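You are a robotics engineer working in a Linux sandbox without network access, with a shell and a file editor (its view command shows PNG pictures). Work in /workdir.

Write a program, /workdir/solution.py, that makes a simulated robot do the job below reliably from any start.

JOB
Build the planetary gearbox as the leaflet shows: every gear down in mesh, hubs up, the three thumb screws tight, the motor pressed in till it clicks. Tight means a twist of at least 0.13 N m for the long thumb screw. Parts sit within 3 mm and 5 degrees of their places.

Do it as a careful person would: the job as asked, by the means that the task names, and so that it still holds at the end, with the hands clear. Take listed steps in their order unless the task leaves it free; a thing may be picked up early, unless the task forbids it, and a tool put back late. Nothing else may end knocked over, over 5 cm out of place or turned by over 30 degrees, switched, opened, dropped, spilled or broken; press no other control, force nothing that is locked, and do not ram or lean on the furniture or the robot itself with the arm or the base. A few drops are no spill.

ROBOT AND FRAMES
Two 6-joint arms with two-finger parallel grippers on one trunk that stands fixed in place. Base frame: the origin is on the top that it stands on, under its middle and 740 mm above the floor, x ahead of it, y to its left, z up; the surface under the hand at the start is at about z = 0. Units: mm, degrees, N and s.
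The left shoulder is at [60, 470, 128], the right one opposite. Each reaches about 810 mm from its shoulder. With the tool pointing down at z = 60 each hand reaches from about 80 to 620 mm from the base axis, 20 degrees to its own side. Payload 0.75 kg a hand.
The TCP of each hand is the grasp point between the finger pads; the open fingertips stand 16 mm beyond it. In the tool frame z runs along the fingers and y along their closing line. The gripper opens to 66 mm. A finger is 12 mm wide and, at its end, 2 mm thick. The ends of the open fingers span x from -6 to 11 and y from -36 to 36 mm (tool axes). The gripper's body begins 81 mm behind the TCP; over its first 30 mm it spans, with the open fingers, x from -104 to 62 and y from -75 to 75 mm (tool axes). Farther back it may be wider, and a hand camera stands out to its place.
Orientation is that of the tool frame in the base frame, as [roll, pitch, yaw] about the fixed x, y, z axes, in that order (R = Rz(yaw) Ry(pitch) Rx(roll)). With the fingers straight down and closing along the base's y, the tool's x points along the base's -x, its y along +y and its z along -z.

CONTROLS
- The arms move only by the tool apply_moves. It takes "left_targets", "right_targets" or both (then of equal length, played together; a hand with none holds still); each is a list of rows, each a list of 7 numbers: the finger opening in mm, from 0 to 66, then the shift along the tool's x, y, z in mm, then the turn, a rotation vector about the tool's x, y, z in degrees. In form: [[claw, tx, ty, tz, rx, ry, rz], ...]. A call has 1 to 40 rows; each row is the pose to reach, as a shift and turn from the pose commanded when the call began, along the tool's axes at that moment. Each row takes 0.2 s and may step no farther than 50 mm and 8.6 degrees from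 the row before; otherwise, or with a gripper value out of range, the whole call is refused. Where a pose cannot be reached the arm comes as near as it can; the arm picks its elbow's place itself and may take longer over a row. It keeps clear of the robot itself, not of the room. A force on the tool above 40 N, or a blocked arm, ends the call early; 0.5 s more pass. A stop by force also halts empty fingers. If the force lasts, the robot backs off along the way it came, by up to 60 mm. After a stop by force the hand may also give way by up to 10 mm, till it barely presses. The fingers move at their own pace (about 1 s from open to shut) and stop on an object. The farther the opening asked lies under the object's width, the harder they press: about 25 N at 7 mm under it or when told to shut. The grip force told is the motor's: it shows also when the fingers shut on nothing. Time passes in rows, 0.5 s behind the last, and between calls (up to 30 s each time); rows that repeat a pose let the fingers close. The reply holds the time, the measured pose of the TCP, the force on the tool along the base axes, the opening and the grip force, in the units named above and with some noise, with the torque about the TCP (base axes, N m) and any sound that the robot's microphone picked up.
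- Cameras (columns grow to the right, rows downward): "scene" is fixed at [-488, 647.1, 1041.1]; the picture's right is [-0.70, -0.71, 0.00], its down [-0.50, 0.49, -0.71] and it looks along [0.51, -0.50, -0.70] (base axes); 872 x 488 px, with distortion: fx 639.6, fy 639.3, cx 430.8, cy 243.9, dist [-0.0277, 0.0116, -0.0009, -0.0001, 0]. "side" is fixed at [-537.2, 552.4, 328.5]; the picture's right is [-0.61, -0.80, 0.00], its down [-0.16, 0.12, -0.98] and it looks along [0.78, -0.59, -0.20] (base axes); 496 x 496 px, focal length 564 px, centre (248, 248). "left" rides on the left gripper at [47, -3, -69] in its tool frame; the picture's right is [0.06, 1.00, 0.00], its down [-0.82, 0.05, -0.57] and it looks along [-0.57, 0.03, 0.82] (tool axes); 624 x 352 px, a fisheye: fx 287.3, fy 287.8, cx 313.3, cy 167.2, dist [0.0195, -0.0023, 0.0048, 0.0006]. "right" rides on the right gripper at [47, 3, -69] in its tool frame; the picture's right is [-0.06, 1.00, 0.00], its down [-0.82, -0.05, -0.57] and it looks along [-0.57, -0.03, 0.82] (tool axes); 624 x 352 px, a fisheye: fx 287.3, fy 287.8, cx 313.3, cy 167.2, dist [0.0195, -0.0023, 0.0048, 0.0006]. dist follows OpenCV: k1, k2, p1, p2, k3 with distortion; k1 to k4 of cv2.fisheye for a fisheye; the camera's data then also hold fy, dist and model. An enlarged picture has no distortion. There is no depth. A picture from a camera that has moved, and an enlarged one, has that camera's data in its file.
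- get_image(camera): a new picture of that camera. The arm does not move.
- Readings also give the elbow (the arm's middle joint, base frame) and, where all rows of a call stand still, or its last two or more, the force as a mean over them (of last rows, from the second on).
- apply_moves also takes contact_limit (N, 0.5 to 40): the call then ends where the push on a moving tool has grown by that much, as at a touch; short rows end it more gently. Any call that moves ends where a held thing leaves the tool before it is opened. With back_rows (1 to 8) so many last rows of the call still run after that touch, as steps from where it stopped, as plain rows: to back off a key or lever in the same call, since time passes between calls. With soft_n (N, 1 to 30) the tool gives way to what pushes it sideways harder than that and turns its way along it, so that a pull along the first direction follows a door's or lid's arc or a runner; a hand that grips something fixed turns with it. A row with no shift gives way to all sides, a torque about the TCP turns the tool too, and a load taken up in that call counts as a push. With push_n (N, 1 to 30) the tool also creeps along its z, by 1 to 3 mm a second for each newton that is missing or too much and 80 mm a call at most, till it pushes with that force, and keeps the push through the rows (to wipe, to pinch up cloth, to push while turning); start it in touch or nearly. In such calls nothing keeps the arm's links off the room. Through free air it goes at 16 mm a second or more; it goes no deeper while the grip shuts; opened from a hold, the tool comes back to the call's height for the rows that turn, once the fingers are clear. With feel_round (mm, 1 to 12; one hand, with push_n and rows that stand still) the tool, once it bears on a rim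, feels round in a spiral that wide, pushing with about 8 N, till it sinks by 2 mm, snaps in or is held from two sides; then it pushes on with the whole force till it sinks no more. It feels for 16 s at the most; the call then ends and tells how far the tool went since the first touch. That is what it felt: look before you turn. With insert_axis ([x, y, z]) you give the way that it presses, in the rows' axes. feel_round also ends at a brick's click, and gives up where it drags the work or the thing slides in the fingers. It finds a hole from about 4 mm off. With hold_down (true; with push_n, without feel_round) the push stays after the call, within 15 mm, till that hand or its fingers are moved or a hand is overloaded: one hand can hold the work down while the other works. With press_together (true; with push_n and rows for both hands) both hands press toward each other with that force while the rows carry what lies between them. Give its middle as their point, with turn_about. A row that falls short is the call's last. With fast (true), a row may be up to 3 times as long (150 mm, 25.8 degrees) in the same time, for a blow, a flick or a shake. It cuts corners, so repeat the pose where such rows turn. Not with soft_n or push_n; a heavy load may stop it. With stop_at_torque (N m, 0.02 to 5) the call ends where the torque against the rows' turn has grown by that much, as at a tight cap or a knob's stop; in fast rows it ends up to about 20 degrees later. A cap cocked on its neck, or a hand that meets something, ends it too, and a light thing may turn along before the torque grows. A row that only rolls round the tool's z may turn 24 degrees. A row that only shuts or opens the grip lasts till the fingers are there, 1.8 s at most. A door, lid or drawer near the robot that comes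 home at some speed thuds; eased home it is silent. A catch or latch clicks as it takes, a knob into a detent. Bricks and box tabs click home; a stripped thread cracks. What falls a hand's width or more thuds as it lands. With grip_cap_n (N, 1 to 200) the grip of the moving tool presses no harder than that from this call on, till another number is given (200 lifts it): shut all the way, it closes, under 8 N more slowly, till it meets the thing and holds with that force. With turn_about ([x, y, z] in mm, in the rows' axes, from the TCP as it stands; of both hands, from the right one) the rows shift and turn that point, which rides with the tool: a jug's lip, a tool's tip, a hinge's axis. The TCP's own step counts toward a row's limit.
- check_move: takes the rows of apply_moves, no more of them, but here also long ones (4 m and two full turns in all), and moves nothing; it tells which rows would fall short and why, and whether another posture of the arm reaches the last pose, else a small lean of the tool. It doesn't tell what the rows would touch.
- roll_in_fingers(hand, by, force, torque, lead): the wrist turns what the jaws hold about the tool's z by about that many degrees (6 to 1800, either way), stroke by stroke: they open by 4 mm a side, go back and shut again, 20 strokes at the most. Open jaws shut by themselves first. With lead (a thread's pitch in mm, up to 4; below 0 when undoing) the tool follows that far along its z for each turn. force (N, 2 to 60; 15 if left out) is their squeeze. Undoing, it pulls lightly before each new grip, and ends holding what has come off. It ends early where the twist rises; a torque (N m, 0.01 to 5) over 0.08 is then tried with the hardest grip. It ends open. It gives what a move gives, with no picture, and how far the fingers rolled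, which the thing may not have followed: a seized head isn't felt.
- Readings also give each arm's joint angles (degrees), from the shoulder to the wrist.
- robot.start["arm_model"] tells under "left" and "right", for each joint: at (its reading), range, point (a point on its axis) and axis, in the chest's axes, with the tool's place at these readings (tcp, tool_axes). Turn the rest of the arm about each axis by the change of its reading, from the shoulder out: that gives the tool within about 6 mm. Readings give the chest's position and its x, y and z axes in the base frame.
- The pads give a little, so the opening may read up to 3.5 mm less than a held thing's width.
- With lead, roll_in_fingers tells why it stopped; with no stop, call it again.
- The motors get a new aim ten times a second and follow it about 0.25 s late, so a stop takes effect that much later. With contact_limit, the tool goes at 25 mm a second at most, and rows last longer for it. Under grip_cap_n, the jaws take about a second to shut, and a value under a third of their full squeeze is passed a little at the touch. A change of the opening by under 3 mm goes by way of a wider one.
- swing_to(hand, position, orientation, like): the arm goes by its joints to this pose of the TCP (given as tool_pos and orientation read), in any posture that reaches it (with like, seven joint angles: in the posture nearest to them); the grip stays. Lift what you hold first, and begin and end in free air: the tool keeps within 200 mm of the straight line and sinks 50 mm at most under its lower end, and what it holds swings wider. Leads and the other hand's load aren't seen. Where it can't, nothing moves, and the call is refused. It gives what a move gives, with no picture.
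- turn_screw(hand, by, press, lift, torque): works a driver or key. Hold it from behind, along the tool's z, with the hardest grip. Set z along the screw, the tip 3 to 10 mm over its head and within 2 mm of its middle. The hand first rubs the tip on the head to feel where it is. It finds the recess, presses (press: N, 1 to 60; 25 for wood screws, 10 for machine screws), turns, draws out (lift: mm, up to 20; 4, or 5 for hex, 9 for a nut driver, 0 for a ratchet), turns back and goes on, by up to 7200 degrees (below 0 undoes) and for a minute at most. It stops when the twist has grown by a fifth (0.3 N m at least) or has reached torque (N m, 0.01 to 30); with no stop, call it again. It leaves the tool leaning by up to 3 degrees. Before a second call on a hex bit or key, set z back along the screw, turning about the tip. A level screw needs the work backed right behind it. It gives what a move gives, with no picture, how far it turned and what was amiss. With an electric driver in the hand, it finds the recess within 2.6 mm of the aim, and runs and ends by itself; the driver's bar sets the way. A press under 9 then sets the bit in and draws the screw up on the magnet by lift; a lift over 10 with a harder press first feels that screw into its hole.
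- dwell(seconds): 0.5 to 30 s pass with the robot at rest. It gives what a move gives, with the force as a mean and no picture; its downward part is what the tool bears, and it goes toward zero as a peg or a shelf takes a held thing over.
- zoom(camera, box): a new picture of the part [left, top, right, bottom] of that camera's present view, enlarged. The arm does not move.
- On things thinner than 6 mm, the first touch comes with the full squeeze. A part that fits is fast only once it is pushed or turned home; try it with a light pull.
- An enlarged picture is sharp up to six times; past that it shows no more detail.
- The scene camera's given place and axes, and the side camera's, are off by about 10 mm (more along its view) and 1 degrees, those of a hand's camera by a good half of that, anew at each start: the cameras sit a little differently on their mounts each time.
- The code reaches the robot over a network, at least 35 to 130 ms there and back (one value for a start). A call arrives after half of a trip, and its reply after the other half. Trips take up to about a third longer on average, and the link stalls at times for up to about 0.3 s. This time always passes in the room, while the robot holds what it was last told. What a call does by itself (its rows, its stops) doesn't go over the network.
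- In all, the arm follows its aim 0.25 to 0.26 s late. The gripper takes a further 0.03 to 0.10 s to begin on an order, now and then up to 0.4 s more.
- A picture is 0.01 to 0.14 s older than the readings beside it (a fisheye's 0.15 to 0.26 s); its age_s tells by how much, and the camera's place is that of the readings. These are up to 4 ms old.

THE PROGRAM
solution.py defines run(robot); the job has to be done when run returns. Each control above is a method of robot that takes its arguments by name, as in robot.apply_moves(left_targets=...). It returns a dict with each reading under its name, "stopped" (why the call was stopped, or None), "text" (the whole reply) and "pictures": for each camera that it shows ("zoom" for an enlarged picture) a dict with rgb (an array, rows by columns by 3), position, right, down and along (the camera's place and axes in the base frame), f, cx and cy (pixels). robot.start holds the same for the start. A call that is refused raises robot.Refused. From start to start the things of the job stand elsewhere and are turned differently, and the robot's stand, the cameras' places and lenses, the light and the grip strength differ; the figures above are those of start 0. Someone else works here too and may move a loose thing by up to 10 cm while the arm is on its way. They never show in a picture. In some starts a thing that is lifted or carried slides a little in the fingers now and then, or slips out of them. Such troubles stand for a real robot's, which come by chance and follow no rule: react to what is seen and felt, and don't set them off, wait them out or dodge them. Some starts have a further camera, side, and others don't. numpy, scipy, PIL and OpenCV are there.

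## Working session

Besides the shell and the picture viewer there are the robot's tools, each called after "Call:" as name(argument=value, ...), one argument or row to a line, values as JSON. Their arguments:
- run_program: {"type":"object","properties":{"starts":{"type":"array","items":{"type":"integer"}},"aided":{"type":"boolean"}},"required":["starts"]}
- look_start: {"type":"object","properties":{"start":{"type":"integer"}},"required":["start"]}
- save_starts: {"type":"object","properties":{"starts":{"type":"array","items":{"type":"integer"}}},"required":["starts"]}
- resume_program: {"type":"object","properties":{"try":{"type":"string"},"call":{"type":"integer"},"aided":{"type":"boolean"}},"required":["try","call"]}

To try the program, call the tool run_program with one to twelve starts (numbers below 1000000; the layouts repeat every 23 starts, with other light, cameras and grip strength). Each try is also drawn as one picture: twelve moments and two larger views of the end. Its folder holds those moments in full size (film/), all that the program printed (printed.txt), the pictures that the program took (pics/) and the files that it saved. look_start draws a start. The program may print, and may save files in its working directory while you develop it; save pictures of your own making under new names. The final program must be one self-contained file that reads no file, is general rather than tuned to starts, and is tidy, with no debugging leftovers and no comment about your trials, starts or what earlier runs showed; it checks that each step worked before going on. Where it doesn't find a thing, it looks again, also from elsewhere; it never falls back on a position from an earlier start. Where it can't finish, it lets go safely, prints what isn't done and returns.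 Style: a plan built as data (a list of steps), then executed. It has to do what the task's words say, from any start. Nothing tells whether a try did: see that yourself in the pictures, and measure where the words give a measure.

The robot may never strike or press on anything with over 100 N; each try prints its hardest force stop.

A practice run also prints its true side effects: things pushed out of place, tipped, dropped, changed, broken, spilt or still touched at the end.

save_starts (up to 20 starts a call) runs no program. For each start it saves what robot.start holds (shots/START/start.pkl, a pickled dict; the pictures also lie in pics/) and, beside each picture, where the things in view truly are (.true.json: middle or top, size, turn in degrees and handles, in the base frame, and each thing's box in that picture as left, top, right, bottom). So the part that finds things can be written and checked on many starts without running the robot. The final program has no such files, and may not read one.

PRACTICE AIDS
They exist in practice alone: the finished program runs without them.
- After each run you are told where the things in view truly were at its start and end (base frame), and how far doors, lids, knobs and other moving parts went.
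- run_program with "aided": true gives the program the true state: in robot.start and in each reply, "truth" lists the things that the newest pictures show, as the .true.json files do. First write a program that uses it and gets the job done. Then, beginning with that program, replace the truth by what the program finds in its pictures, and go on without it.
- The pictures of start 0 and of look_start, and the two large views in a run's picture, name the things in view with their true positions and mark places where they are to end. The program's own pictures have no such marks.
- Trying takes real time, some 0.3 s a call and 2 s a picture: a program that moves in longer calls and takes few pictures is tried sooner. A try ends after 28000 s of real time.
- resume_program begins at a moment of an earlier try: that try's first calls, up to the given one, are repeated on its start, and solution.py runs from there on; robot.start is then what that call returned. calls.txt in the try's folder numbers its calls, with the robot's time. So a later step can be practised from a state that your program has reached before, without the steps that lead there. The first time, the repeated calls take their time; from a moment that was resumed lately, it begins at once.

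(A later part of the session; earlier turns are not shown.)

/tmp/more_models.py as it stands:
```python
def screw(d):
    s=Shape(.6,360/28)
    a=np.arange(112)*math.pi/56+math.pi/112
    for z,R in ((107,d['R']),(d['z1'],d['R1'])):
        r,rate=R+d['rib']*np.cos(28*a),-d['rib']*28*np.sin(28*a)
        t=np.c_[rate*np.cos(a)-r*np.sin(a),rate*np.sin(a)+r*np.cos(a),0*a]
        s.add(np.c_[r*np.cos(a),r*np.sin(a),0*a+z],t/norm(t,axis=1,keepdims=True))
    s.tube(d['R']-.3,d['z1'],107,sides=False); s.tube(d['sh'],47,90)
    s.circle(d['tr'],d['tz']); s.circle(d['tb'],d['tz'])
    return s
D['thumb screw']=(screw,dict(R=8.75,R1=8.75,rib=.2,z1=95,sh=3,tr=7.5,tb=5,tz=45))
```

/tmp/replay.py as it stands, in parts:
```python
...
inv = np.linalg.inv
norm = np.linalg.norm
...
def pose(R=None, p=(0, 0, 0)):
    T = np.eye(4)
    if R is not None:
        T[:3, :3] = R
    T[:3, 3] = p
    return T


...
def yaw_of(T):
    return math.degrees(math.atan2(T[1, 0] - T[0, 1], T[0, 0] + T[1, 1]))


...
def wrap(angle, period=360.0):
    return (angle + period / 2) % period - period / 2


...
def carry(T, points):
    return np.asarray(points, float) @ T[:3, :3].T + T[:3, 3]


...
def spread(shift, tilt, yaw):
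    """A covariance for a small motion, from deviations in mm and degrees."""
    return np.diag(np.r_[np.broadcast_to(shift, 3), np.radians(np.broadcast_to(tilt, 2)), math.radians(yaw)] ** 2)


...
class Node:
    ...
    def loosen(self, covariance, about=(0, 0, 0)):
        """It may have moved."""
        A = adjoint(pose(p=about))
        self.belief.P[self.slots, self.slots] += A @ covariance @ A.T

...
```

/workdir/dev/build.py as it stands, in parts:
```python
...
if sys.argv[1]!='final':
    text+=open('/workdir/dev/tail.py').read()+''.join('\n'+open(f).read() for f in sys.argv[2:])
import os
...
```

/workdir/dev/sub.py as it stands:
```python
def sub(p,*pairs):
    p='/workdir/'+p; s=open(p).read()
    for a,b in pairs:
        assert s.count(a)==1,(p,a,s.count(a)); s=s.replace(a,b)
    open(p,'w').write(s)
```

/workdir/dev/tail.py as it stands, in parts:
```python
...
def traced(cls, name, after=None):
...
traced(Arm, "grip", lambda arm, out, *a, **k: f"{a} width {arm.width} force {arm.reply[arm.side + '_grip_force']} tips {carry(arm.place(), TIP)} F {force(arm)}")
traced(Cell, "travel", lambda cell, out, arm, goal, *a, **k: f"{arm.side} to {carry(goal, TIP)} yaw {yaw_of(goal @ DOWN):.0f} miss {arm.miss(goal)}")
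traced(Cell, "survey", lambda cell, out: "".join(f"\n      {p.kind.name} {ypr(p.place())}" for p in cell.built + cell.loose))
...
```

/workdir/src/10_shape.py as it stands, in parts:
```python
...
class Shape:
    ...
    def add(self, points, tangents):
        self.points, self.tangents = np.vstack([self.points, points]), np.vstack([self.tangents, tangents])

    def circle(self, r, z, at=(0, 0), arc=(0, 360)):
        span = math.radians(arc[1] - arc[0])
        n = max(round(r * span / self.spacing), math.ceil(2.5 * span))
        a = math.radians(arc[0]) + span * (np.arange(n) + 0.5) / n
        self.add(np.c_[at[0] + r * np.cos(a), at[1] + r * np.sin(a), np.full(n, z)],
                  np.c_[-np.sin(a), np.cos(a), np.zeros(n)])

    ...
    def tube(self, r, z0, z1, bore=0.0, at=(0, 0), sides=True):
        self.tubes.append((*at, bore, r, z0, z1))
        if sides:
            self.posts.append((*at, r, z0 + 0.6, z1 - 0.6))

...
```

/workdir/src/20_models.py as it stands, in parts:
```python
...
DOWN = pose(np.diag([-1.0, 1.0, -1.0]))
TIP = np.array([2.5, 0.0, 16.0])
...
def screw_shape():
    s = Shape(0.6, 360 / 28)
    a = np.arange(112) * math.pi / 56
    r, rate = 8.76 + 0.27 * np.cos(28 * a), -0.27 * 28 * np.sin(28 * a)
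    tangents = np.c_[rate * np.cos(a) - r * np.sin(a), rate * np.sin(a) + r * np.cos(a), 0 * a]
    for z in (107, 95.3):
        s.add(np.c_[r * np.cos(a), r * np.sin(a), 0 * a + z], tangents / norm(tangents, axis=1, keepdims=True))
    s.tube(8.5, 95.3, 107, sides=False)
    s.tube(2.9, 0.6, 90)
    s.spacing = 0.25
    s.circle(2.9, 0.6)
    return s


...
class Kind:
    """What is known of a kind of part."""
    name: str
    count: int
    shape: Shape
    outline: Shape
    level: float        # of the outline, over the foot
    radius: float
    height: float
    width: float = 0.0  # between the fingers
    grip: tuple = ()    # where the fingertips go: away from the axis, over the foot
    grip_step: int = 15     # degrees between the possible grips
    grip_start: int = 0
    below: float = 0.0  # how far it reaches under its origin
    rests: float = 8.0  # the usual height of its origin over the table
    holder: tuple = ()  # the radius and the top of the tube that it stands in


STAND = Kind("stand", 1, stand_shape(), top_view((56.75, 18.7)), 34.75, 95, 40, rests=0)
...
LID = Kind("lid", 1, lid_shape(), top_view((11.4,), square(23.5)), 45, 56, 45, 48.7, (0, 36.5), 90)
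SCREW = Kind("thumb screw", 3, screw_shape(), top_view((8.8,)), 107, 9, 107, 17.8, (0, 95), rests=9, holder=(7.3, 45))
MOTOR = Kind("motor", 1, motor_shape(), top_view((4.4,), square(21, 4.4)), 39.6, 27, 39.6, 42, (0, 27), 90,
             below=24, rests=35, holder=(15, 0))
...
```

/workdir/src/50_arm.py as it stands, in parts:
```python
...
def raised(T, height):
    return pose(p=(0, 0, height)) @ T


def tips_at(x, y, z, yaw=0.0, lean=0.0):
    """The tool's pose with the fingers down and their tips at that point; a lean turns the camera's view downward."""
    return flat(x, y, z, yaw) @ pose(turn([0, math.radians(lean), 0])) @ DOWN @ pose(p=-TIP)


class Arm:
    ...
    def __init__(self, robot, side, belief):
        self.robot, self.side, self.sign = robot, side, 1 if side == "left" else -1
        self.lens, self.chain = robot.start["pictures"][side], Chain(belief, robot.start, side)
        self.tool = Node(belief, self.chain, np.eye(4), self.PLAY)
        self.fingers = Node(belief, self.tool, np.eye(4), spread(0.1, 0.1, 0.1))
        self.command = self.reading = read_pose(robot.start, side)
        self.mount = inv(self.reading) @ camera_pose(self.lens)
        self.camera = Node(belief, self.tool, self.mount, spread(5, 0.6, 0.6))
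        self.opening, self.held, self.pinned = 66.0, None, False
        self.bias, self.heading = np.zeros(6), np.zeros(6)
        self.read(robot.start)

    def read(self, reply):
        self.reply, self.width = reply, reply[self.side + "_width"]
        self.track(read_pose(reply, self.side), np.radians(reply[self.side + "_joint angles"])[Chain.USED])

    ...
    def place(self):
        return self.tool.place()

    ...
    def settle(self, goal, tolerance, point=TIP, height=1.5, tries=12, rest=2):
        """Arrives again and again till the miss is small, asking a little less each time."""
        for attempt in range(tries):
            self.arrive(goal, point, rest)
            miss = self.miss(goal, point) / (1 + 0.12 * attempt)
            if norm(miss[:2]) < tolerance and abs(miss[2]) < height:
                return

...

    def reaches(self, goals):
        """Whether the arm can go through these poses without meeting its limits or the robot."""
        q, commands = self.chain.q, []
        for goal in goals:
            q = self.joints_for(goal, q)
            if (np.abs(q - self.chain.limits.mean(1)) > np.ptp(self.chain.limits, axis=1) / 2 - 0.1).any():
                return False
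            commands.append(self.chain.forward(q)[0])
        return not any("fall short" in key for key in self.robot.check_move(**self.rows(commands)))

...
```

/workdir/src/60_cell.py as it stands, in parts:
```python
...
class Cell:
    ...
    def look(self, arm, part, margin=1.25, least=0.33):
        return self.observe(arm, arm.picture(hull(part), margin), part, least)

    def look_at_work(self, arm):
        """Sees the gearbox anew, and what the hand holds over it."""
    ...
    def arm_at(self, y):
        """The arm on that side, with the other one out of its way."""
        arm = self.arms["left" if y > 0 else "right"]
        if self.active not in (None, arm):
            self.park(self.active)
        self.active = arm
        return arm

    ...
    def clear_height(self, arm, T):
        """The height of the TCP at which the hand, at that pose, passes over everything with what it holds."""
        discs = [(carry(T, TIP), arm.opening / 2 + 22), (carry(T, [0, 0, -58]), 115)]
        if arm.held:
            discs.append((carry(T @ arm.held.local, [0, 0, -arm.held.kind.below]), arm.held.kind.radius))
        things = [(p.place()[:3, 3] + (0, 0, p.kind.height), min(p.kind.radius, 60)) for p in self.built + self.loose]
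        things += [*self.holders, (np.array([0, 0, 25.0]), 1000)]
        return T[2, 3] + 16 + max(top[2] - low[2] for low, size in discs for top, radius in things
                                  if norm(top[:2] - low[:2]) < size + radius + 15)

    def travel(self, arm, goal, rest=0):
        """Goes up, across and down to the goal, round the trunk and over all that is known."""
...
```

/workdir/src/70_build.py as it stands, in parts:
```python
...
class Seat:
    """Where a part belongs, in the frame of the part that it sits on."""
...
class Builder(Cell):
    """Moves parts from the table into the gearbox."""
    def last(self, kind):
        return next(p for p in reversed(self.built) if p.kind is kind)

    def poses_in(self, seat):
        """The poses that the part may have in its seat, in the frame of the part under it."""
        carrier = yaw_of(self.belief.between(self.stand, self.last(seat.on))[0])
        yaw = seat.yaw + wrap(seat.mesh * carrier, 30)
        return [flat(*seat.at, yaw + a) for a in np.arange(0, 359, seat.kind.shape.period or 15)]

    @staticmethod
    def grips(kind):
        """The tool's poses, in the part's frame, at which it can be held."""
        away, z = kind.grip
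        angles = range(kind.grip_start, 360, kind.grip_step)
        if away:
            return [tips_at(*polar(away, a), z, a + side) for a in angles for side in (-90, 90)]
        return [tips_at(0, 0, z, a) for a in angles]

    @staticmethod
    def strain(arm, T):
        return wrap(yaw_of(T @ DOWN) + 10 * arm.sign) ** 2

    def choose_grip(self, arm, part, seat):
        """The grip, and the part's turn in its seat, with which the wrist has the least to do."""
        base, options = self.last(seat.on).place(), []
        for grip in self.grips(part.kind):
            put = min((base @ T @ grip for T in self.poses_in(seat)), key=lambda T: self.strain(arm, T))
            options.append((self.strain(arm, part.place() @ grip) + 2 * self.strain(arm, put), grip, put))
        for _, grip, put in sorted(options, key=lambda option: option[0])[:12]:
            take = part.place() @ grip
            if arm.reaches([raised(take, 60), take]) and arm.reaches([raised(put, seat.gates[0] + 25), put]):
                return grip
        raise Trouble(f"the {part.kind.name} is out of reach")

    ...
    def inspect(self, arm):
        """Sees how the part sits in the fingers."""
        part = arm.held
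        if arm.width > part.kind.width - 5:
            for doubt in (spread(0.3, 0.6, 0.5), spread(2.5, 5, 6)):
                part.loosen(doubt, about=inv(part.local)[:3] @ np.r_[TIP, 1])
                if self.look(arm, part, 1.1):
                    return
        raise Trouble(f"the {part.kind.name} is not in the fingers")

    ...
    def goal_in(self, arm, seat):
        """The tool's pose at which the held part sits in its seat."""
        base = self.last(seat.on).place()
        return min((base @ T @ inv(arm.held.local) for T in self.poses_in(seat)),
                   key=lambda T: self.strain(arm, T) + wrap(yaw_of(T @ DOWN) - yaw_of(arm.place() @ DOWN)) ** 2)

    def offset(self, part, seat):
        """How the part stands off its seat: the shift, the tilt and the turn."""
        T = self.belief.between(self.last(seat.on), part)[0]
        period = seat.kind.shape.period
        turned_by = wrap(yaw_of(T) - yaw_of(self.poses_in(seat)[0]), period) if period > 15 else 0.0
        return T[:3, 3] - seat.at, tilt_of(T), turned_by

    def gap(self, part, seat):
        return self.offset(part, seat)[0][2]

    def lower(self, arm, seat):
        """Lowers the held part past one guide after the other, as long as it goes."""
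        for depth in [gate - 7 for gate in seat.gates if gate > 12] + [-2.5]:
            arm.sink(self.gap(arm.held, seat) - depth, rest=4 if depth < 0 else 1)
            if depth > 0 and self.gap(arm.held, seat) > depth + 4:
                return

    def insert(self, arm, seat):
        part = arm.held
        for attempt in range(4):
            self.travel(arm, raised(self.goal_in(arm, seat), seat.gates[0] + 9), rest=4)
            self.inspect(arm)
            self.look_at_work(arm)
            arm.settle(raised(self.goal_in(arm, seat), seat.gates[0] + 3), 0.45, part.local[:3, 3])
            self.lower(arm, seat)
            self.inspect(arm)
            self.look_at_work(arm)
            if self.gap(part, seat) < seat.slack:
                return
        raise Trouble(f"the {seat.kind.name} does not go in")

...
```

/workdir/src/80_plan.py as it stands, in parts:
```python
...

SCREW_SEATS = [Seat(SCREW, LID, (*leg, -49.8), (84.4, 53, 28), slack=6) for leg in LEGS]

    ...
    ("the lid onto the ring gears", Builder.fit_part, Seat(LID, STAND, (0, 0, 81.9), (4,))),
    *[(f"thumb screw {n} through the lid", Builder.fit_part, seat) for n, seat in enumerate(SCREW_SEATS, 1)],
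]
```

```bash
cd /workdir; ls runs; ls runs/015_start1 | head -30; cat runs/015_start1/log.txt | cut -c1-220 | head -80; ls view | head -50; cat dev/metro2.py | head -60
```

```text
003_start2
004_start0
005_start0
005_start1
005_start2
006_start0
006_start1
007_start1
007_start2
008_start3
008_start4
008_start5
008_start6
009_start1
009_start4
009_start7
010_start1
010_start4
011_start0
011_start1
011_start4
011_start7
012_start0
012_start1
012_start7
013_start1
014_start1
014_start2
015_start1
calls.pkl
calls.txt
film
film.png
log.txt
pics
printed.txt
solution.py
state_13_401.pkl
state_14_438.pkl
views.pkl
[401 0s] ===== 13 thumb screw 1 through the lid
[404 712s]   travel right to [ 132.48 -345.39  141.1 ] yaw 15 miss [-0.83  0.62  1.63]
[405 712s]       fit thumb screw: 0.61 n292 paint 1.0 d [-0.87 -2.46 -3.04] [-0.74  0.4   0.15] chi 3.8 f1562 0.2s
[405 712s]   resight [ 132.59 -345.79   10.32] yaw 0.5 tilt [0.09 0.18]
[406 715s]   arrive   miss [ 0.7  -0.37  2.07] turn [ 0.3  -0.01  0.05] F [ 0.25 -0.2   2.37]
[407 717s]   arrive   miss [0.02 0.11 0.53] turn [ 0.13 -0.23  0.03] F [0.6  0.45 1.93]
[408 717s]       fit thumb screw: 0.61 n326 paint 1.0 d [-0.59 -0.58 -0.86] [-0.14  0.36  0.02] chi 1.8 f1292 0.2s
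[408 717s]   resight [ 132.23 -346.23    9.86] yaw 0.5 tilt [-0.02  0.47]
[409 720s]   arrive   miss [0.87 0.65 0.47] turn [-0.01 -0.2  -0.28] F [ 0.31 -0.24  1.76]
[410 722s]   arrive   miss [0.01 0.13 0.7 ] turn [0.25 0.05 0.23] F [ 0.32 -0.24  2.34]
[411 724s]   arrive   miss [-0.1   0.71  0.3 ] turn [0.24 0.06 0.13] F [ 0.44 -0.01  2.58]
[412 725s]   grip (8.8,) width 16.5 force 16.0 tips [ 132.32 -345.77  104.52] F [0.64 0.86 2.9 ]
[414 728s]       fit thumb screw: 0.56 n560 paint 1.0 d [-0.65  0.04 -0.35] [-0.32  0.25  0.04] chi 1.0 f1260 0.2s
[414 728s]   inspect width 16.5 tips in part [-0.41 -0.11 94.93] [  -3.34    0.05 -110.92] yaw -15.0 tilt [-0.17  0.74]
[415 734s]   travel right to [208.16  -1.29 220.4 ] yaw 7 miss [-0.9   1.43 -2.71]
[416 734s]       fit thumb screw: 0.51 n562 paint 1.0 d [-0.93 -0.26 -0.22] [-0.17  0.6   0.  ] chi 1.1 f1255 0.5s
[416 734s]   inspect width 16.5 tips in part [-0.44 -0.12 95.07] [  -4.3     0.04 -111.05] yaw -15.0 tilt [-0.33  1.32]
[417 734s]       fit lid: 0.74 n779 paint 1.0 d [-0.3   0.35 -0.13] [0.05 0.03 0.03] chi 0.6 f610 0.3s
[417 734s]       fit ring gear: 0.00 n4 paint 1.0 d [-0.  0. -0.] [-0.  0. -0.] chi 0.0 f610 0.0s
[417 734s]       fit ring gear: 0.00 n0 paint 1.0 d [-0. -0.  0.] [-0.  0.  0.] chi 0.0 f610 0.0s
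[417 734s]       fit stand: 0.68 n213 paint 1.0 d [ 0.04 -0.56 -0.45] [-0.16  0.06  0.07] chi 2.2 f610 0.0s
[418 738s]   arrive   miss [-1.02  1.28 -2.44] turn [-0.07  0.02 -0.17] F [ 3.08 11.07  3.44]
[419 740s]   arrive   miss [-0.56 -0.19 -0.84] turn [-0.29  0.2  -0.16] F [ 3.68 10.72  3.76]
[420 741s]   arrive   miss [-0.45  0.17 -0.54] turn [-0.08  0.12 -0.15] F [ 3.14 10.88  3.36]
[421 743s]   arrive   miss [-0.16 -0.29 -1.05] turn [ 0.02  0.13 -0.16] F [ 3.69 10.92  3.29]
[421 743s]   offset thumb screw [-0.33 -0.34 86.35] tilt 0.1 turn 0.0
[422 745s]   sink 9.0 tips [207.82  -1.56 212.13] F [3.1 8.5 6.4]
[422 745s]   offset thumb screw [ 0.18  0.51 84.9 ] tilt 0.7 turn 0.0
[423 745s]       fit thumb screw: 0.53 n564 paint 1.0 d [-0.31 -0.02 -0.1 ] [-0.02  0.22  0.04] chi 0.4 f1239 0.5s
[423 745s]   inspect width 16.5 tips in part [-0.48 -0.13 95.13] [  -4.6     0.1  -111.11] yaw -14.9 tilt [-0.35  1.53]
[424 745s]       fit lid: 0.72 n778 paint 1.0 d [0.59 0.41 0.15] [-0.28  0.12  0.02] chi 2.3 f572 0.1s
[424 745s]       fit ring gear: 0.84 n17 paint 1.0 d [-0.1  -0.02 -0.04] [ 0. -0. -0.] chi 0.4 f572 0.0s
[424 745s]       fit ring gear: 0.00 n0 paint 1.0 d [ 0. -0.  0.] [-0. -0. -0.] chi 0.0 f572 0.0s
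[424 745s]       fit stand: 0.67 n214 paint 1.0 d [-0.32 -0.72  1.24] [-0.12  0.07  0.03] chi 3.0 f572 0.0s
[424 745s]   offset thumb screw [-0.4  -0.07 84.5 ] tilt 0.9 turn 0.0
[425 747s]   travel right to [208.57  -0.85 220.56] yaw 7 miss [-0.46  0.51 -1.42]
[426 747s]       fit thumb screw: 0.51 n560 paint 1.0 d [0.98 0.15 0.1 ] [ 0.11 -0.62  0.03] chi 1.0 f1233 0.5s
[426 747s]   inspect width 16.5 tips in part [-0.46 -0.11 95.07] [  -3.6    -0.02 -111.07] yaw -14.9 tilt [-0.25  0.92]
[427 747s]       fit lid: 0.73 n793 paint 1.0 d [-0.53 -0.75 -0.26] [ 0.1  -0.04  0.05] chi 2.2 f602 0.1s
[427 747s]       fit ring gear: 0.00 n0 paint 1.0 d [-0.19  0.53 -0.84] [-0.06 -0.02 -0.01] chi 2.4 f602 0.0s
[427 747s]       fit ring gear: 0.00 n0 paint 1.0 d [-0.  0.  0.] [ 0.  0. -0.] chi 0.0 f602 0.0s
[427 747s]       fit stand: 0.68 n204 paint 1.0 d [ 0.2   0.51 -0.68] [0.02 0.02 0.04] chi 2.3 f602 0.0s
[428 750s]   arrive   miss [-0.13 -0.04  0.44] turn [-0.04  0.03  0.18] F [ 2.97 11.1   3.77]
[428 750s]   offset thumb screw [-0.24 -0.31 87.84] tilt 0.1 turn 0.0
[429 752s]   sink 10.4 tips [207.34  -0.49 203.73] F [3.1 9.8 2.3]
[429 752s]   offset thumb screw [-1.2   0.08 76.55] tilt 0.2 turn 0.0
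[429 752s]   offset thumb screw [-1.2   0.08 76.55] tilt 0.2 turn 0.0
[430 755s]   sink 30.5 tips [207.15  -1.05 174.44] F [2.4 8.1 1.3]
[430 755s]   offset thumb screw [-1.37 -0.32 47.25] tilt 0.1 turn 0.0
[430 755s]   offset thumb screw [-1.37 -0.32 47.25] tilt 0.1 turn 0.0
[431 758s]   sink 26.3 tips [207.39  -0.59 149.93] F [1.8 7.2 2.7]
[431 758s]   offset thumb screw [-1.07  0.41 22.75] tilt 0.0 turn 0.0
[431 758s]   offset thumb screw [-1.07  0.41 22.75] tilt 0.0 turn 0.0
[432 761s]   sink 25.2 tips [208.17  -1.84 126.26] F [2.34 6.48 2.65]
[433 761s]       fit thumb screw: 0.66 n106 paint 1.0 d [-2.08  0.21 -0.09] [ 0.09  1.3  -0.35] chi 2.2 f1249 0.2s
[433 761s]   inspect width 16.5 tips in part [-0.52 -0.15 95.14] [  -5.52    0.7  -111.09] yaw -15.3 tilt [-0.16  2.18]
[434 761s]       fit lid: 0.72 n728 paint 1.0 d [ 0.16 -0.41  0.04] [ 0.21 -0.   -0.16] chi 1.7 f379 0.1s
[434 761s]       fit ring gear: 0.00 n0 paint 1.0 d [-0.  0.  0.] [-0.  0. -0.] chi 0.0 f379 0.0s
[434 761s]       fit ring gear: 0.00 n0 paint 1.0 d [0. 0. 0.] [ 0. -0. -0.] chi 0.0 f379 0.0s
[434 761s]       fit stand: 0.47 n43 paint 1.0 d [-0.07  0.05  0.1 ] [0.02 0.01 0.03] chi 0.4 f379 0.0s
[434 761s]   offset thumb screw [-1.7   0.1  -1.22] tilt 0.9 turn 0.0
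[435 763s]   grip (25.8,) width 25.5 force 0.0 tips [207.9   -1.5  126.35] F [1.84 4.71 0.43]
[437 765s]       fit lid: 0.73 n768 paint 1.0 d [ 0.07  0.1  -0.04] [ 0.09 -0.05 -0.03] chi 0.5 f380 0.1s
[437 765s]       fit ring gear: 0.00 n0 paint 1.0 d [-0. -0.  0.] [0. 0. 0.] chi 0.0 f380 0.0s
[437 765s]       fit ring gear: 0.00 n0 paint 1.0 d [-0. -0.  0.] [-0.  0.  0.] chi 0.0 f380 0.0s
[437 765s]       fit stand: 0.64 n109 paint 1.0 d [-0.12  0.61 -0.57] [0.21 0.01 0.48] chi 3.5 f380 0.0s
[438 765s]       fit thumb screw: 0.61 n172 paint 1.0 d [ 0.59 -0.26  0.  ] [-0.12 -0.29 -0.17] chi 0.8 f1360 0.3s
[438 765s]   offset thumb screw [-1.2  -0.11 -1.2 ] tilt 0.6 turn 0.0
[438 765s] ===== 14 thumb screw 2 through the lid
[450 765s] Traceback (most recent call last):
  File "solution.py", line 1514, in run
    act(cell, what)
    ~~~^^^^^^^^^^^^
  File "solution.py", line 1326, in fit_part
    arm = self.pick(self.find(seat.kind), seat)
  File "solution.py", line 1255, in pick
    grip, over = self.choose_grip(arm, part, seat), kind.height - kind.grip[1]
                 ~~~~~~~~~~~~~~~~^^^^^^^^^^^^^^^^^
  File "solution.py", line 1232, in choose_grip
    raise Trouble(f"the {part.kind.name} is out of reach")
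m1.png
m2.png
o_bearing.png
o_carrier.png
o_lid.png
o_motor.png
o_planet.png
o_ring.png
o_stand.png
o_sun.png
scenes0.png
scenes1.png
scenes2.png
scenes3.png
"""metro2.py kind fixed,keys [k=v ...]: refits a model's dimensions to the close-ups of recorded tries."""
exec(open('/workdir/dev/eng.py').read())
def gear(d):
    s=Shape(.6,30)
    for r,z in ((d['hub'],d['Hh']),(d['hub'],d['zt']),(d['bc'],d['H']),(d['b'],d['zb'])): s.circle(r,z)
    s.tube(d['hub'],d['zt'],d['Hh'],bore=d['b']); s.tube(d['root'],.5,d['zt'],sides=False)
    for a in range(0,360,30):
        T=flat(yaw=a)
        star=carry(T,[[d['r1'],-d['w1'],d['zt']],[d['rt'],0,d['zt']],[d['r1'],d['w1'],d['zt']]])
        s.line(star[0],star[1]); s.line(star[1],star[2]); s.line(star[2],carry(flat(yaw=30),star[0]))
        s.circle(d['root'],d['z0'],arc=(a+9,a+21))
        body=[[r,sg*w,z] for sg in (-1,1) for r,w in ((9.0,d['w0']),(d['mid'],d['mw']),(d['tip'],d['tw'])) for z in (d['zl'],d['zu'])]
        s.solid(np.vstack([carry(T,body),star]),lambda p: norm(p[:2])>10.0 and p[2]<7.9)
    return s
def screw(d):
    s=Shape(.6,360/28)
    a=np.arange(112)*math.pi/56
    r,rate=d['R']+d['rib']*np.cos(28*a),-d['rib']*28*np.sin(28*a)
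    s.circle(d['R'],107); s.circle(d['R'],d['z1']); s.tube(d['R']-.3,d['z1'],107,sides=False); s.tube(d['sh'],d['z0'],90)
    return s
D={'planet gear':(gear,dict(hub=7.5,H=17.5,Hh=17.1,zt=8.5,bc=3.6,b=3.15,zb=17.05,root=9.5,r1=9.35,w1=.75,rt=12.3,z0=.5,w0=1.4,mid=11.6,mw=1.5,tip=13.45,tw=.5,zl=2,zu=6.5)),
 'sun gear':(gear,dict(hub=7.5,H=30.3,Hh=29.9,zt=8.5,bc=4.13,b=2.71,zb=29.1,root=9.5,r1=9.35,w1=.75,rt=12.3,z0=.5,w0=1.4,mid=11.6,mw=1.5,tip=13.45,tw=.5,zl=2,zu=6.5)),
 'thumb screw':(screw,dict(R=8.8,rib=.2,z1=95,sh=3,z0=46))}
if os.path.exists('/tmp/more_models.py'): exec(open('/tmp/more_models.py').read())
name=sys.argv[1]; fixed=sys.argv[2].split(','); build,d=D[name]; d=dict(d)
for a in sys.argv[3:]: k,v=a.split('='); d[k]=float(v)
views=[]
for run in os.environ.get('RUNS','012_start1 012_start7 012_start0').split():
    C=calls('runs/'+run)
    for v in pickle.load(open(f'runs/{run}/views.pkl','rb')):
        for f in v['fits']:
            if f['kind']==name and f['seen'] and (not f['built'] or 'BUILT' in os.environ) and norm(f['T'][:3,3])<float(os.environ.get('FAR',175)):
                others=[(finger_shape(round(v['width'])),*f['others'][0][1:])]+[(KINDS[o[0]].shape,*o[1:]) for o in f['others'][1:] if o[0] in KINDS]
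                views.append([f"{run[-1]}:{v['call']}",C[v['call']],f['T'],0,f['T'],others])
views=views[::max(1,len(views)//14)]
for x in views: x[1]=View(pic(x[1]))
keys=[k for k in d if k not in fixed]; K=inv(spread(2,.4,3))
def nearest(q,P,eye):
    Q=q.edges(eye)[0]; return Q[((P[:,None]-Q[None])**2).sum(2).argmin(1)]-P
for it,width in enumerate([4,3,3,2.5,2,2,1.5,1.5,1.2,1,1,1]):
    s=build(d); ss=[build({**d,k:d[k]+1e-5}) for k in keys]; n=len(keys)
    H=np.zeros((n+6*len(views),)*2); g=np.zeros(len(H)); H[:n,:n]=np.eye(n)/.05**2
    for j,x in enumerate(views):
        v,T=x[1],x[2]; idx,P,t=v.samples(s,T,x[5]); px,nn,_=v.normals(T,P,t); off,w=v.candidates(px,nn,9); J=v.slopes(T,P,nn)
        eye=inv(T)[:3,3]; Jd=np.array([(nearest(q,P,eye)/1e-5*J[:,:3]).sum(1) for q in ss]).T; Jd[np.abs(Jd)>200]=0
        near=w*np.exp(-.5*(off/width)**2); tot=near.sum(1); tr_=1/(tot+.15)/width**2
        A=np.zeros((len(P),len(H))); A[:,:n]=Jd; A[:,n+6*j:n+6*j+6]=J
        H+=A.T@(A*(tr_*tot)[:,None]); g+=A.T@(tr_*(near*off).sum(1))
        H[n+6*j:n+6*j+6,n+6*j:n+6*j+6]+=K; g[n+6*j:n+6*j+6]-=K@untwist(inv(x[4])@T)
        x[3]=(w*np.exp(-.5*off**2)).max(1).mean()
    dx=np.linalg.solve(H,g)*1.3
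    for i,k in enumerate(keys): d[k]+=dx[i]
    for j,x in enumerate(views): x[2]=x[2]@twist(dx[n+6*j:n+6*j+6])
print(' '.join(f'{k}={v:.2f}' for k,v in d.items()))
print([(x[0],round(float(x[3]),2),round(float(norm(x[2][:3,3])/norm(x[4][:3,3])),3)) for x in views])
s=build(d); ims=[]
for x in views[:2]+views[-1:]:
    c=x[1].project(carry(x[2],s.points)); lo=np.maximum(c.min(0)-25,0); hi=np.minimum(c.max(0)+25,x[1].size); sc=620/(hi-lo).max()
    ims.append(overlay(x[1],[(s,x[2],x[5])],sc=sc)[int(lo[1]*sc):int(hi[1]*sc),int(lo[0]*sc):int(hi[0]*sc)])
sheet(ims,'view/m1.png')
```

View /workdir/start0/pics/000_scene.png

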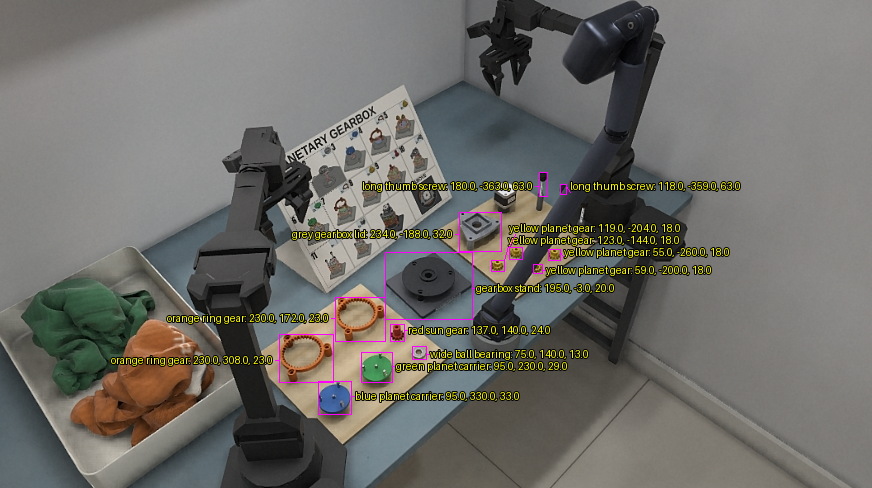

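```bash
cd /workdir; cat dev/sub.py; cat > /tmp/e1.py <<'EOF'
import sys; sys.path.insert(0,'/workdir/dev')
from sub import sub
sub('src/20_models.py',
('''    for z in (107, 95.3):
        s.add(np.c_[r * np.cos(a), r * np.sin(a), 0 * a + z], tangents / norm(tangents, axis=1, keepdims=True))
    s.tube(8.5, 95.3, 107, sides=False)
    s.tube(2.9, 0.6, 90)
    s.spacing = 0.25
    s.circle(2.9, 0.6)
    return s
''','''    for z in (107, 95):
        s.add(np.c_[r * np.cos(a), r * np.sin(a), 0 * a + z], tangents / norm(tangents, axis=1, keepdims=True))
    s.tube(8.5, 95, 107, sides=False)
    s.tube(3.0, 0.6, 90)
    s.spacing = 0.2
    s.circle(3.0, 0.6)
    s.spacing = 1.2
    return s
'''),
('''    holder: tuple = ()  # the radius and the top of the tube that it stands in
''','''    holder: tuple = ()  # the radius and the top of the tube that it stands in
    lean: float = 0.0   # of the hand that carries it
'''),
("107, 9, 107, 17.8, (0, 95), rests=9, holder=(7.3, 45))","107, 9, 107, 17.8, (0, 99), rests=9, holder=(7.3, 45),\n             lean=-25)"))
sub('src/60_cell.py',
("discs = [(carry(T, TIP), arm.opening / 2 + 22), (carry(T, [0, 0, -58]), 115)]",
 "discs = [(carry(T, TIP), arm.opening / 2 + 22), (carry(T, [55, 0, -55]), 40), (carry(T, [0, 0, -65]), 115)]"))
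sub('src/50_arm.py',
("self.opening, self.held, self.pinned = 66.0, None, False","self.opening, self.held, self.facing, self.pinned = 66.0, None, 0.0, False"),
('''def tips_at(''','''def facing_of(T):
    return yaw_of(T @ DOWN)


def tips_at('''),
('''    def reaches(self, goals):''','''    def strain(self, T):
        """How awkward a pose is: by the turn of the hand, and by a wrist very far from or near to the shoulder."""
        wrist = carry(T, [0, 0, -200]) - self.chain.points[1]
        cramped = max(0.0, norm(wrist) - 530) + max(0.0, 150 - norm(wrist[:2]))
        return wrap(facing_of(T) + 10 * self.sign) ** 2 + (2.5 * cramped) ** 2

    def reaches(self, goals):'''))
sub('src/70_build.py',
("return [tips_at(0, 0, z, a) for a in angles]","return [tips_at(0, 0, z, a, kind.lean) for a in angles]"),
('''    @staticmethod
    def strain(arm, T):
        return wrap(yaw_of(T @ DOWN) + 10 * arm.sign) ** 2

''',''),
('''        """The grip, and the part's turn in its seat, with which the wrist has the least to do."""
        base, options = self.last(seat.on).place(), []
        for grip in self.grips(part.kind):
            put = min((base @ T @ grip for T in self.poses_in(seat)), key=lambda T: self.strain(arm, T))
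            options.append((self.strain(arm, part.place() @ grip) + 2 * self.strain(arm, put), grip, put))
        for _, grip, put in sorted(options, key=lambda option: option[0])[:12]:
            take = part.place() @ grip
            if arm.reaches([raised(take, 60), take]) and arm.reaches([raised(put, seat.gates[0] + 25), put]):
                return grip
''','''        """The least awkward grip, and the way that the hand then faces over the seat."""
        base, options = raised(self.last(seat.on).place(), seat.gates[0] + 15), []
        for grip in self.grips(part.kind):
            put = min((base @ T @ grip for T in self.poses_in(seat)), key=arm.strain)
            options.append((arm.strain(part.place() @ grip) + 2 * arm.strain(put), grip, put))
        for _, grip, put in sorted(options, key=lambda option: option[0])[:12]:
            take = part.place() @ grip
            if arm.reaches([raised(take, 60), take]) and arm.reaches([put, raised(put, -seat.gates[0] - 15)]):
                return grip, facing_of(put)
'''),
('''        grip, over = self.choose_grip(arm, part, seat), kind.height - kind.grip[1]
''','''        grip, arm.facing = self.choose_grip(arm, part, seat)
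        over = kind.height - kind.grip[1]
'''),
('''        return min((base @ T @ inv(arm.held.local) for T in self.poses_in(seat)),
                   key=lambda T: self.strain(arm, T) + wrap(yaw_of(T @ DOWN) - yaw_of(arm.place() @ DOWN)) ** 2)
''','''        return min((base @ T @ inv(arm.held.local) for T in self.poses_in(seat)),
                   key=lambda T: abs(wrap(facing_of(T) - arm.facing)))
'''),
('''        """Lowers the held part past one guide after the other, as long as it goes."""''','''        """Lowers the held part past one guide after the other; tells whether it got past them."""'''),
('''> depth + 4:
                return
''','''> depth + 4:
                return False
        return True
'''),
('''            self.lower(arm, seat)
            self.inspect(arm)
            self.look_at_work(arm)
            if self.gap(part, seat) < seat.slack:
                return
''','''            if self.lower(arm, seat):
                self.inspect(arm)
                self.look_at_work(arm)
                if self.gap(part, seat) < seat.slack:
                    return
'''),
("for doubt in (spread(0.3, 0.6, 0.5), spread(2.5, 5, 6)):","for doubt in (spread(0.3, (0.7, 0.7), 0.5), spread(2.5, 5, 6)):"),
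)
sub('src/80_plan.py',("(*leg, -49.8), (84.4, 53, 28), slack=6)","(*leg, -51), (85.6, 54, 29), slack=3)"))
EOF
python3 /tmp/e1.py; python3 - <<'EOF'
import pickle,numpy as np
s=pickle.load(open('/workdir/shots/0/start.pkl','rb'))
print(s['arm_model']['right'])
EOF
```

```text
def sub(p,*pairs):
    p='/workdir/'+p; s=open(p).read()
    for a,b in pairs:
        assert s.count(a)==1,(p,a,s.count(a)); s=s.replace(a,b)
    open(p,'w').write(s)
{'at': [0.14, -3.96, 0.0, 96.55, -0.11, 88.29, 0.03], 'range': [[-175.0, 175.0], [-104.0, 70.0], [0.0, 0.0], [2.0, 178.0], [-175.0, 175.0], [-105.0, 126.0], [-175.0, 175.0]], 'point': [[60.0, -470.0, -48.0], [60.0, -470.0, 0.0], [60.0, -470.0, 0.0], [98.7, -469.9, 303.4], [298.5, -469.4, 294.4], [398.4, -469.2, 289.8], [396.8, -469.4, 185.1]], 'axis': [[0.0, 0.0, 1.0], [-0.0025, 1.0, 0.0], [0.0, 0.0, 0.0], [-0.0025, 1.0, 0.0], [0.999, 0.0025, -0.0453], [-0.0026, 1.0, -0.002], [-0.0155, -0.002, -0.9999]], 'slides': [False, False, False, False, False, False, False], 'tcp': [395.4, -469.6, 90.1], 'tool_axes': [[-0.9999, -0.0013, 0.0147], [-0.0013, 1.0, -0.002], [-0.0147, -0.002, -0.9999]]}
```

```bash
cd /workdir; cat >> src/70_build.py <<'EOF'

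    def part_in(self, seat):
        spot = carry(self.last(seat.on).place(), seat.at)
        return min((p for p in self.built if p.kind is seat.kind), key=lambda p: norm(p.place()[:3, 3] - spot))

    def tighten(self, seat):
        screw = self.part_in(seat)
        arm = self.arm_at(screw.place()[1, 3])
        arm.opening = SCREW.width + 10

        def hold(height):
            return tips_at(*carry(screw.place(), (0, 0, SCREW.height + height)), 20 * arm.sign) @ pose(p=(TIP[0] - 0.4, 0, 0))

        self.travel(arm, hold(22), rest=4)
        self.look_at_work(arm)
        arm.settle(hold(3), 1.2, rest=4)
        screw.loosen(spread(0.5, 0.3, 5))
        self.look(arm, screw)
        self.offset(screw, seat)
        arm.settle(hold(-7), 0.5, height=0.6, tries=8)
        for _ in range(3):
            arm.roll(by=1800, force=15, torque=0.2, lead=1.0)
            screw.loosen(spread((0.3, 0.3, 2), 0.3, 20))
            self.look(arm, screw)
            self.offset(screw, seat)
        self.travel(arm, hold(22), rest=4)
        self.look_at_work(arm)
        screw.loosen(spread((0.3, 0.3, 2), 0.3, 20))
        self.look(arm, screw)
        self.offset(screw, seat)
EOF
cat > /tmp/e2.py <<'EOF'
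import sys; sys.path.insert(0,'/workdir/dev')
from sub import sub
sub('src/50_arm.py',('''    def strain(self, T):''','''    def roll(self, **options):
        self.read(self.robot.roll_in_fingers(hand=self.side, **options))
        self.command, self.opening, self.pinned = self.reading, self.width, False

    def strain(self, T):'''))
sub('src/80_plan.py',('''for n, seat in enumerate(SCREW_SEATS, 1)],
]''','''for n, seat in enumerate(SCREW_SEATS, 1)],
    *[(f"thumb screw {n} tight", Builder.tighten, seat) for n, seat in enumerate(SCREW_SEATS, 1)],
    ("the motor into the lid", Builder.fit_part, Seat(MOTOR, LID, (0, 0, 34.6), (14, 10.4))),
]'''))
sub('dev/tail.py',('''traced(Cell, "travel"''','''traced(Arm, "roll", lambda arm, out, *a, **k: f"tips {carry(arm.place(), TIP)} {arm.reply['text'][:1200]}")
traced(Cell, "travel"'''))
EOF
python3 /tmp/e2.py; echo 'RESUME="/workdir/runs/012_start1/state_13_401.pkl"; LAST=17' > /tmp/x_res.py; python3 dev/build.py dev dev/x_steps.py /tmp/x_res.py
```

```text
/workdir/solution.py 1571 lines
```

Call:
resume_program(
  try="012_start1",
  call=401,
)

```text
start 1: the program ran to its end; ended at 832 s after 71 calls; force stops 0; side effects: gearbox screw is still touched; picture: runs/016_start1/film.png
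truly, at the start (base frame, mm): gearbox stand middle [164.0, 3.0, 20.0], turned -99.0 degrees; wide ball bearing middle [75.0, 140.0, 13.0], turned -90.0 degrees; blue planet carrier middle [95.0, 330.0, 33.0], turned -90.0 degrees; green planet carrier middle [95.0, 230.0, 29.0], turned -90.0 degrees; orange ring gear middle [230.0, 308.0, 23.0], turned -90.0 degrees; yellow planet gear middle [123.0, -132.0, 18.0], turned -90.0 degrees; yellow planet gear middle [123.0, -192.0, 18.0], turned -83.0 degrees; yellow planet gear middle [123.0, -252.0, 18.0], turned -76.0 degrees; orange ring gear middle [230.0, 172.0, 23.0], turned -90.0 degrees; yellow planet gear middle [63.0, -132.0, 18.0], turned -90.0 degrees; yellow planet gear middle [63.0, -192.0, 18.0], turned -83.0 degrees; yellow planet gear middle [63.0, -252.0, 18.0], turned -76.0 degrees; red sun gear middle [137.0, 140.0, 24.0], turned -90.0 degrees; grey gearbox lid middle [237.0, -168.0, 32.0], turned -90.0 degrees; long thumb screw middle [195.0, -348.0, 63.0], turned -90.0 degrees; long thumb screw middle [133.0, -348.0, 63.0], turned -90.0 degrees
truly, at the end (base frame, mm): gearbox stand middle [164.0, 3.0, 20.0], turned -99.0 degrees; blue planet carrier middle [164.0, 3.0, 42.0], turned -44.0 degrees; green planet carrier middle [164.0, 3.0, 71.0], turned -57.0 degrees; orange ring gear middle [170.0, 2.0, 70.0], turned -98.0 degrees; yellow planet gear middle [157.0, 26.0, 59.0], turned -89.0 degrees; yellow planet gear middle [187.0, -2.0, 59.0], turned -90.0 degrees; yellow planet gear middle [144.0, -10.0, 84.0], turned -63.0 degrees; orange ring gear middle [170.0, 2.0, 45.0], turned -99.0 degrees; yellow planet gear middle [147.0, -14.0, 59.0], turned -91.0 degrees; yellow planet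 gear middle [163.0, 27.0, 84.0], turned -91.0 degrees; yellow planet gear middle [185.0, -8.0, 84.0], turned -63.0 degrees; red sun gear middle [164.0, 3.0, 91.0], turned -83.0 degrees; grey gearbox lid middle [173.0, 1.0, 104.0], turned -98.0 degrees; long thumb screw middle [146.0, 47.0, 111.0], turned -21.0 degrees; long thumb screw middle [211.0, -4.0, 83.0], turned -47.0 degrees; long thumb screw middle [71.0, -348.0, 63.0], turned -90.0 degrees
thumb screw 2 through the lid lf.insert(arm, seat)
    ~~~~~~~~~~~^^^^^^^^^^^
  File "solution.py", line 1327, in insert
    raise Trouble(f"the {seat.kind.name} does not go in")
<run_path>.Trouble: the thumb screw does not go in

cpu 6
```

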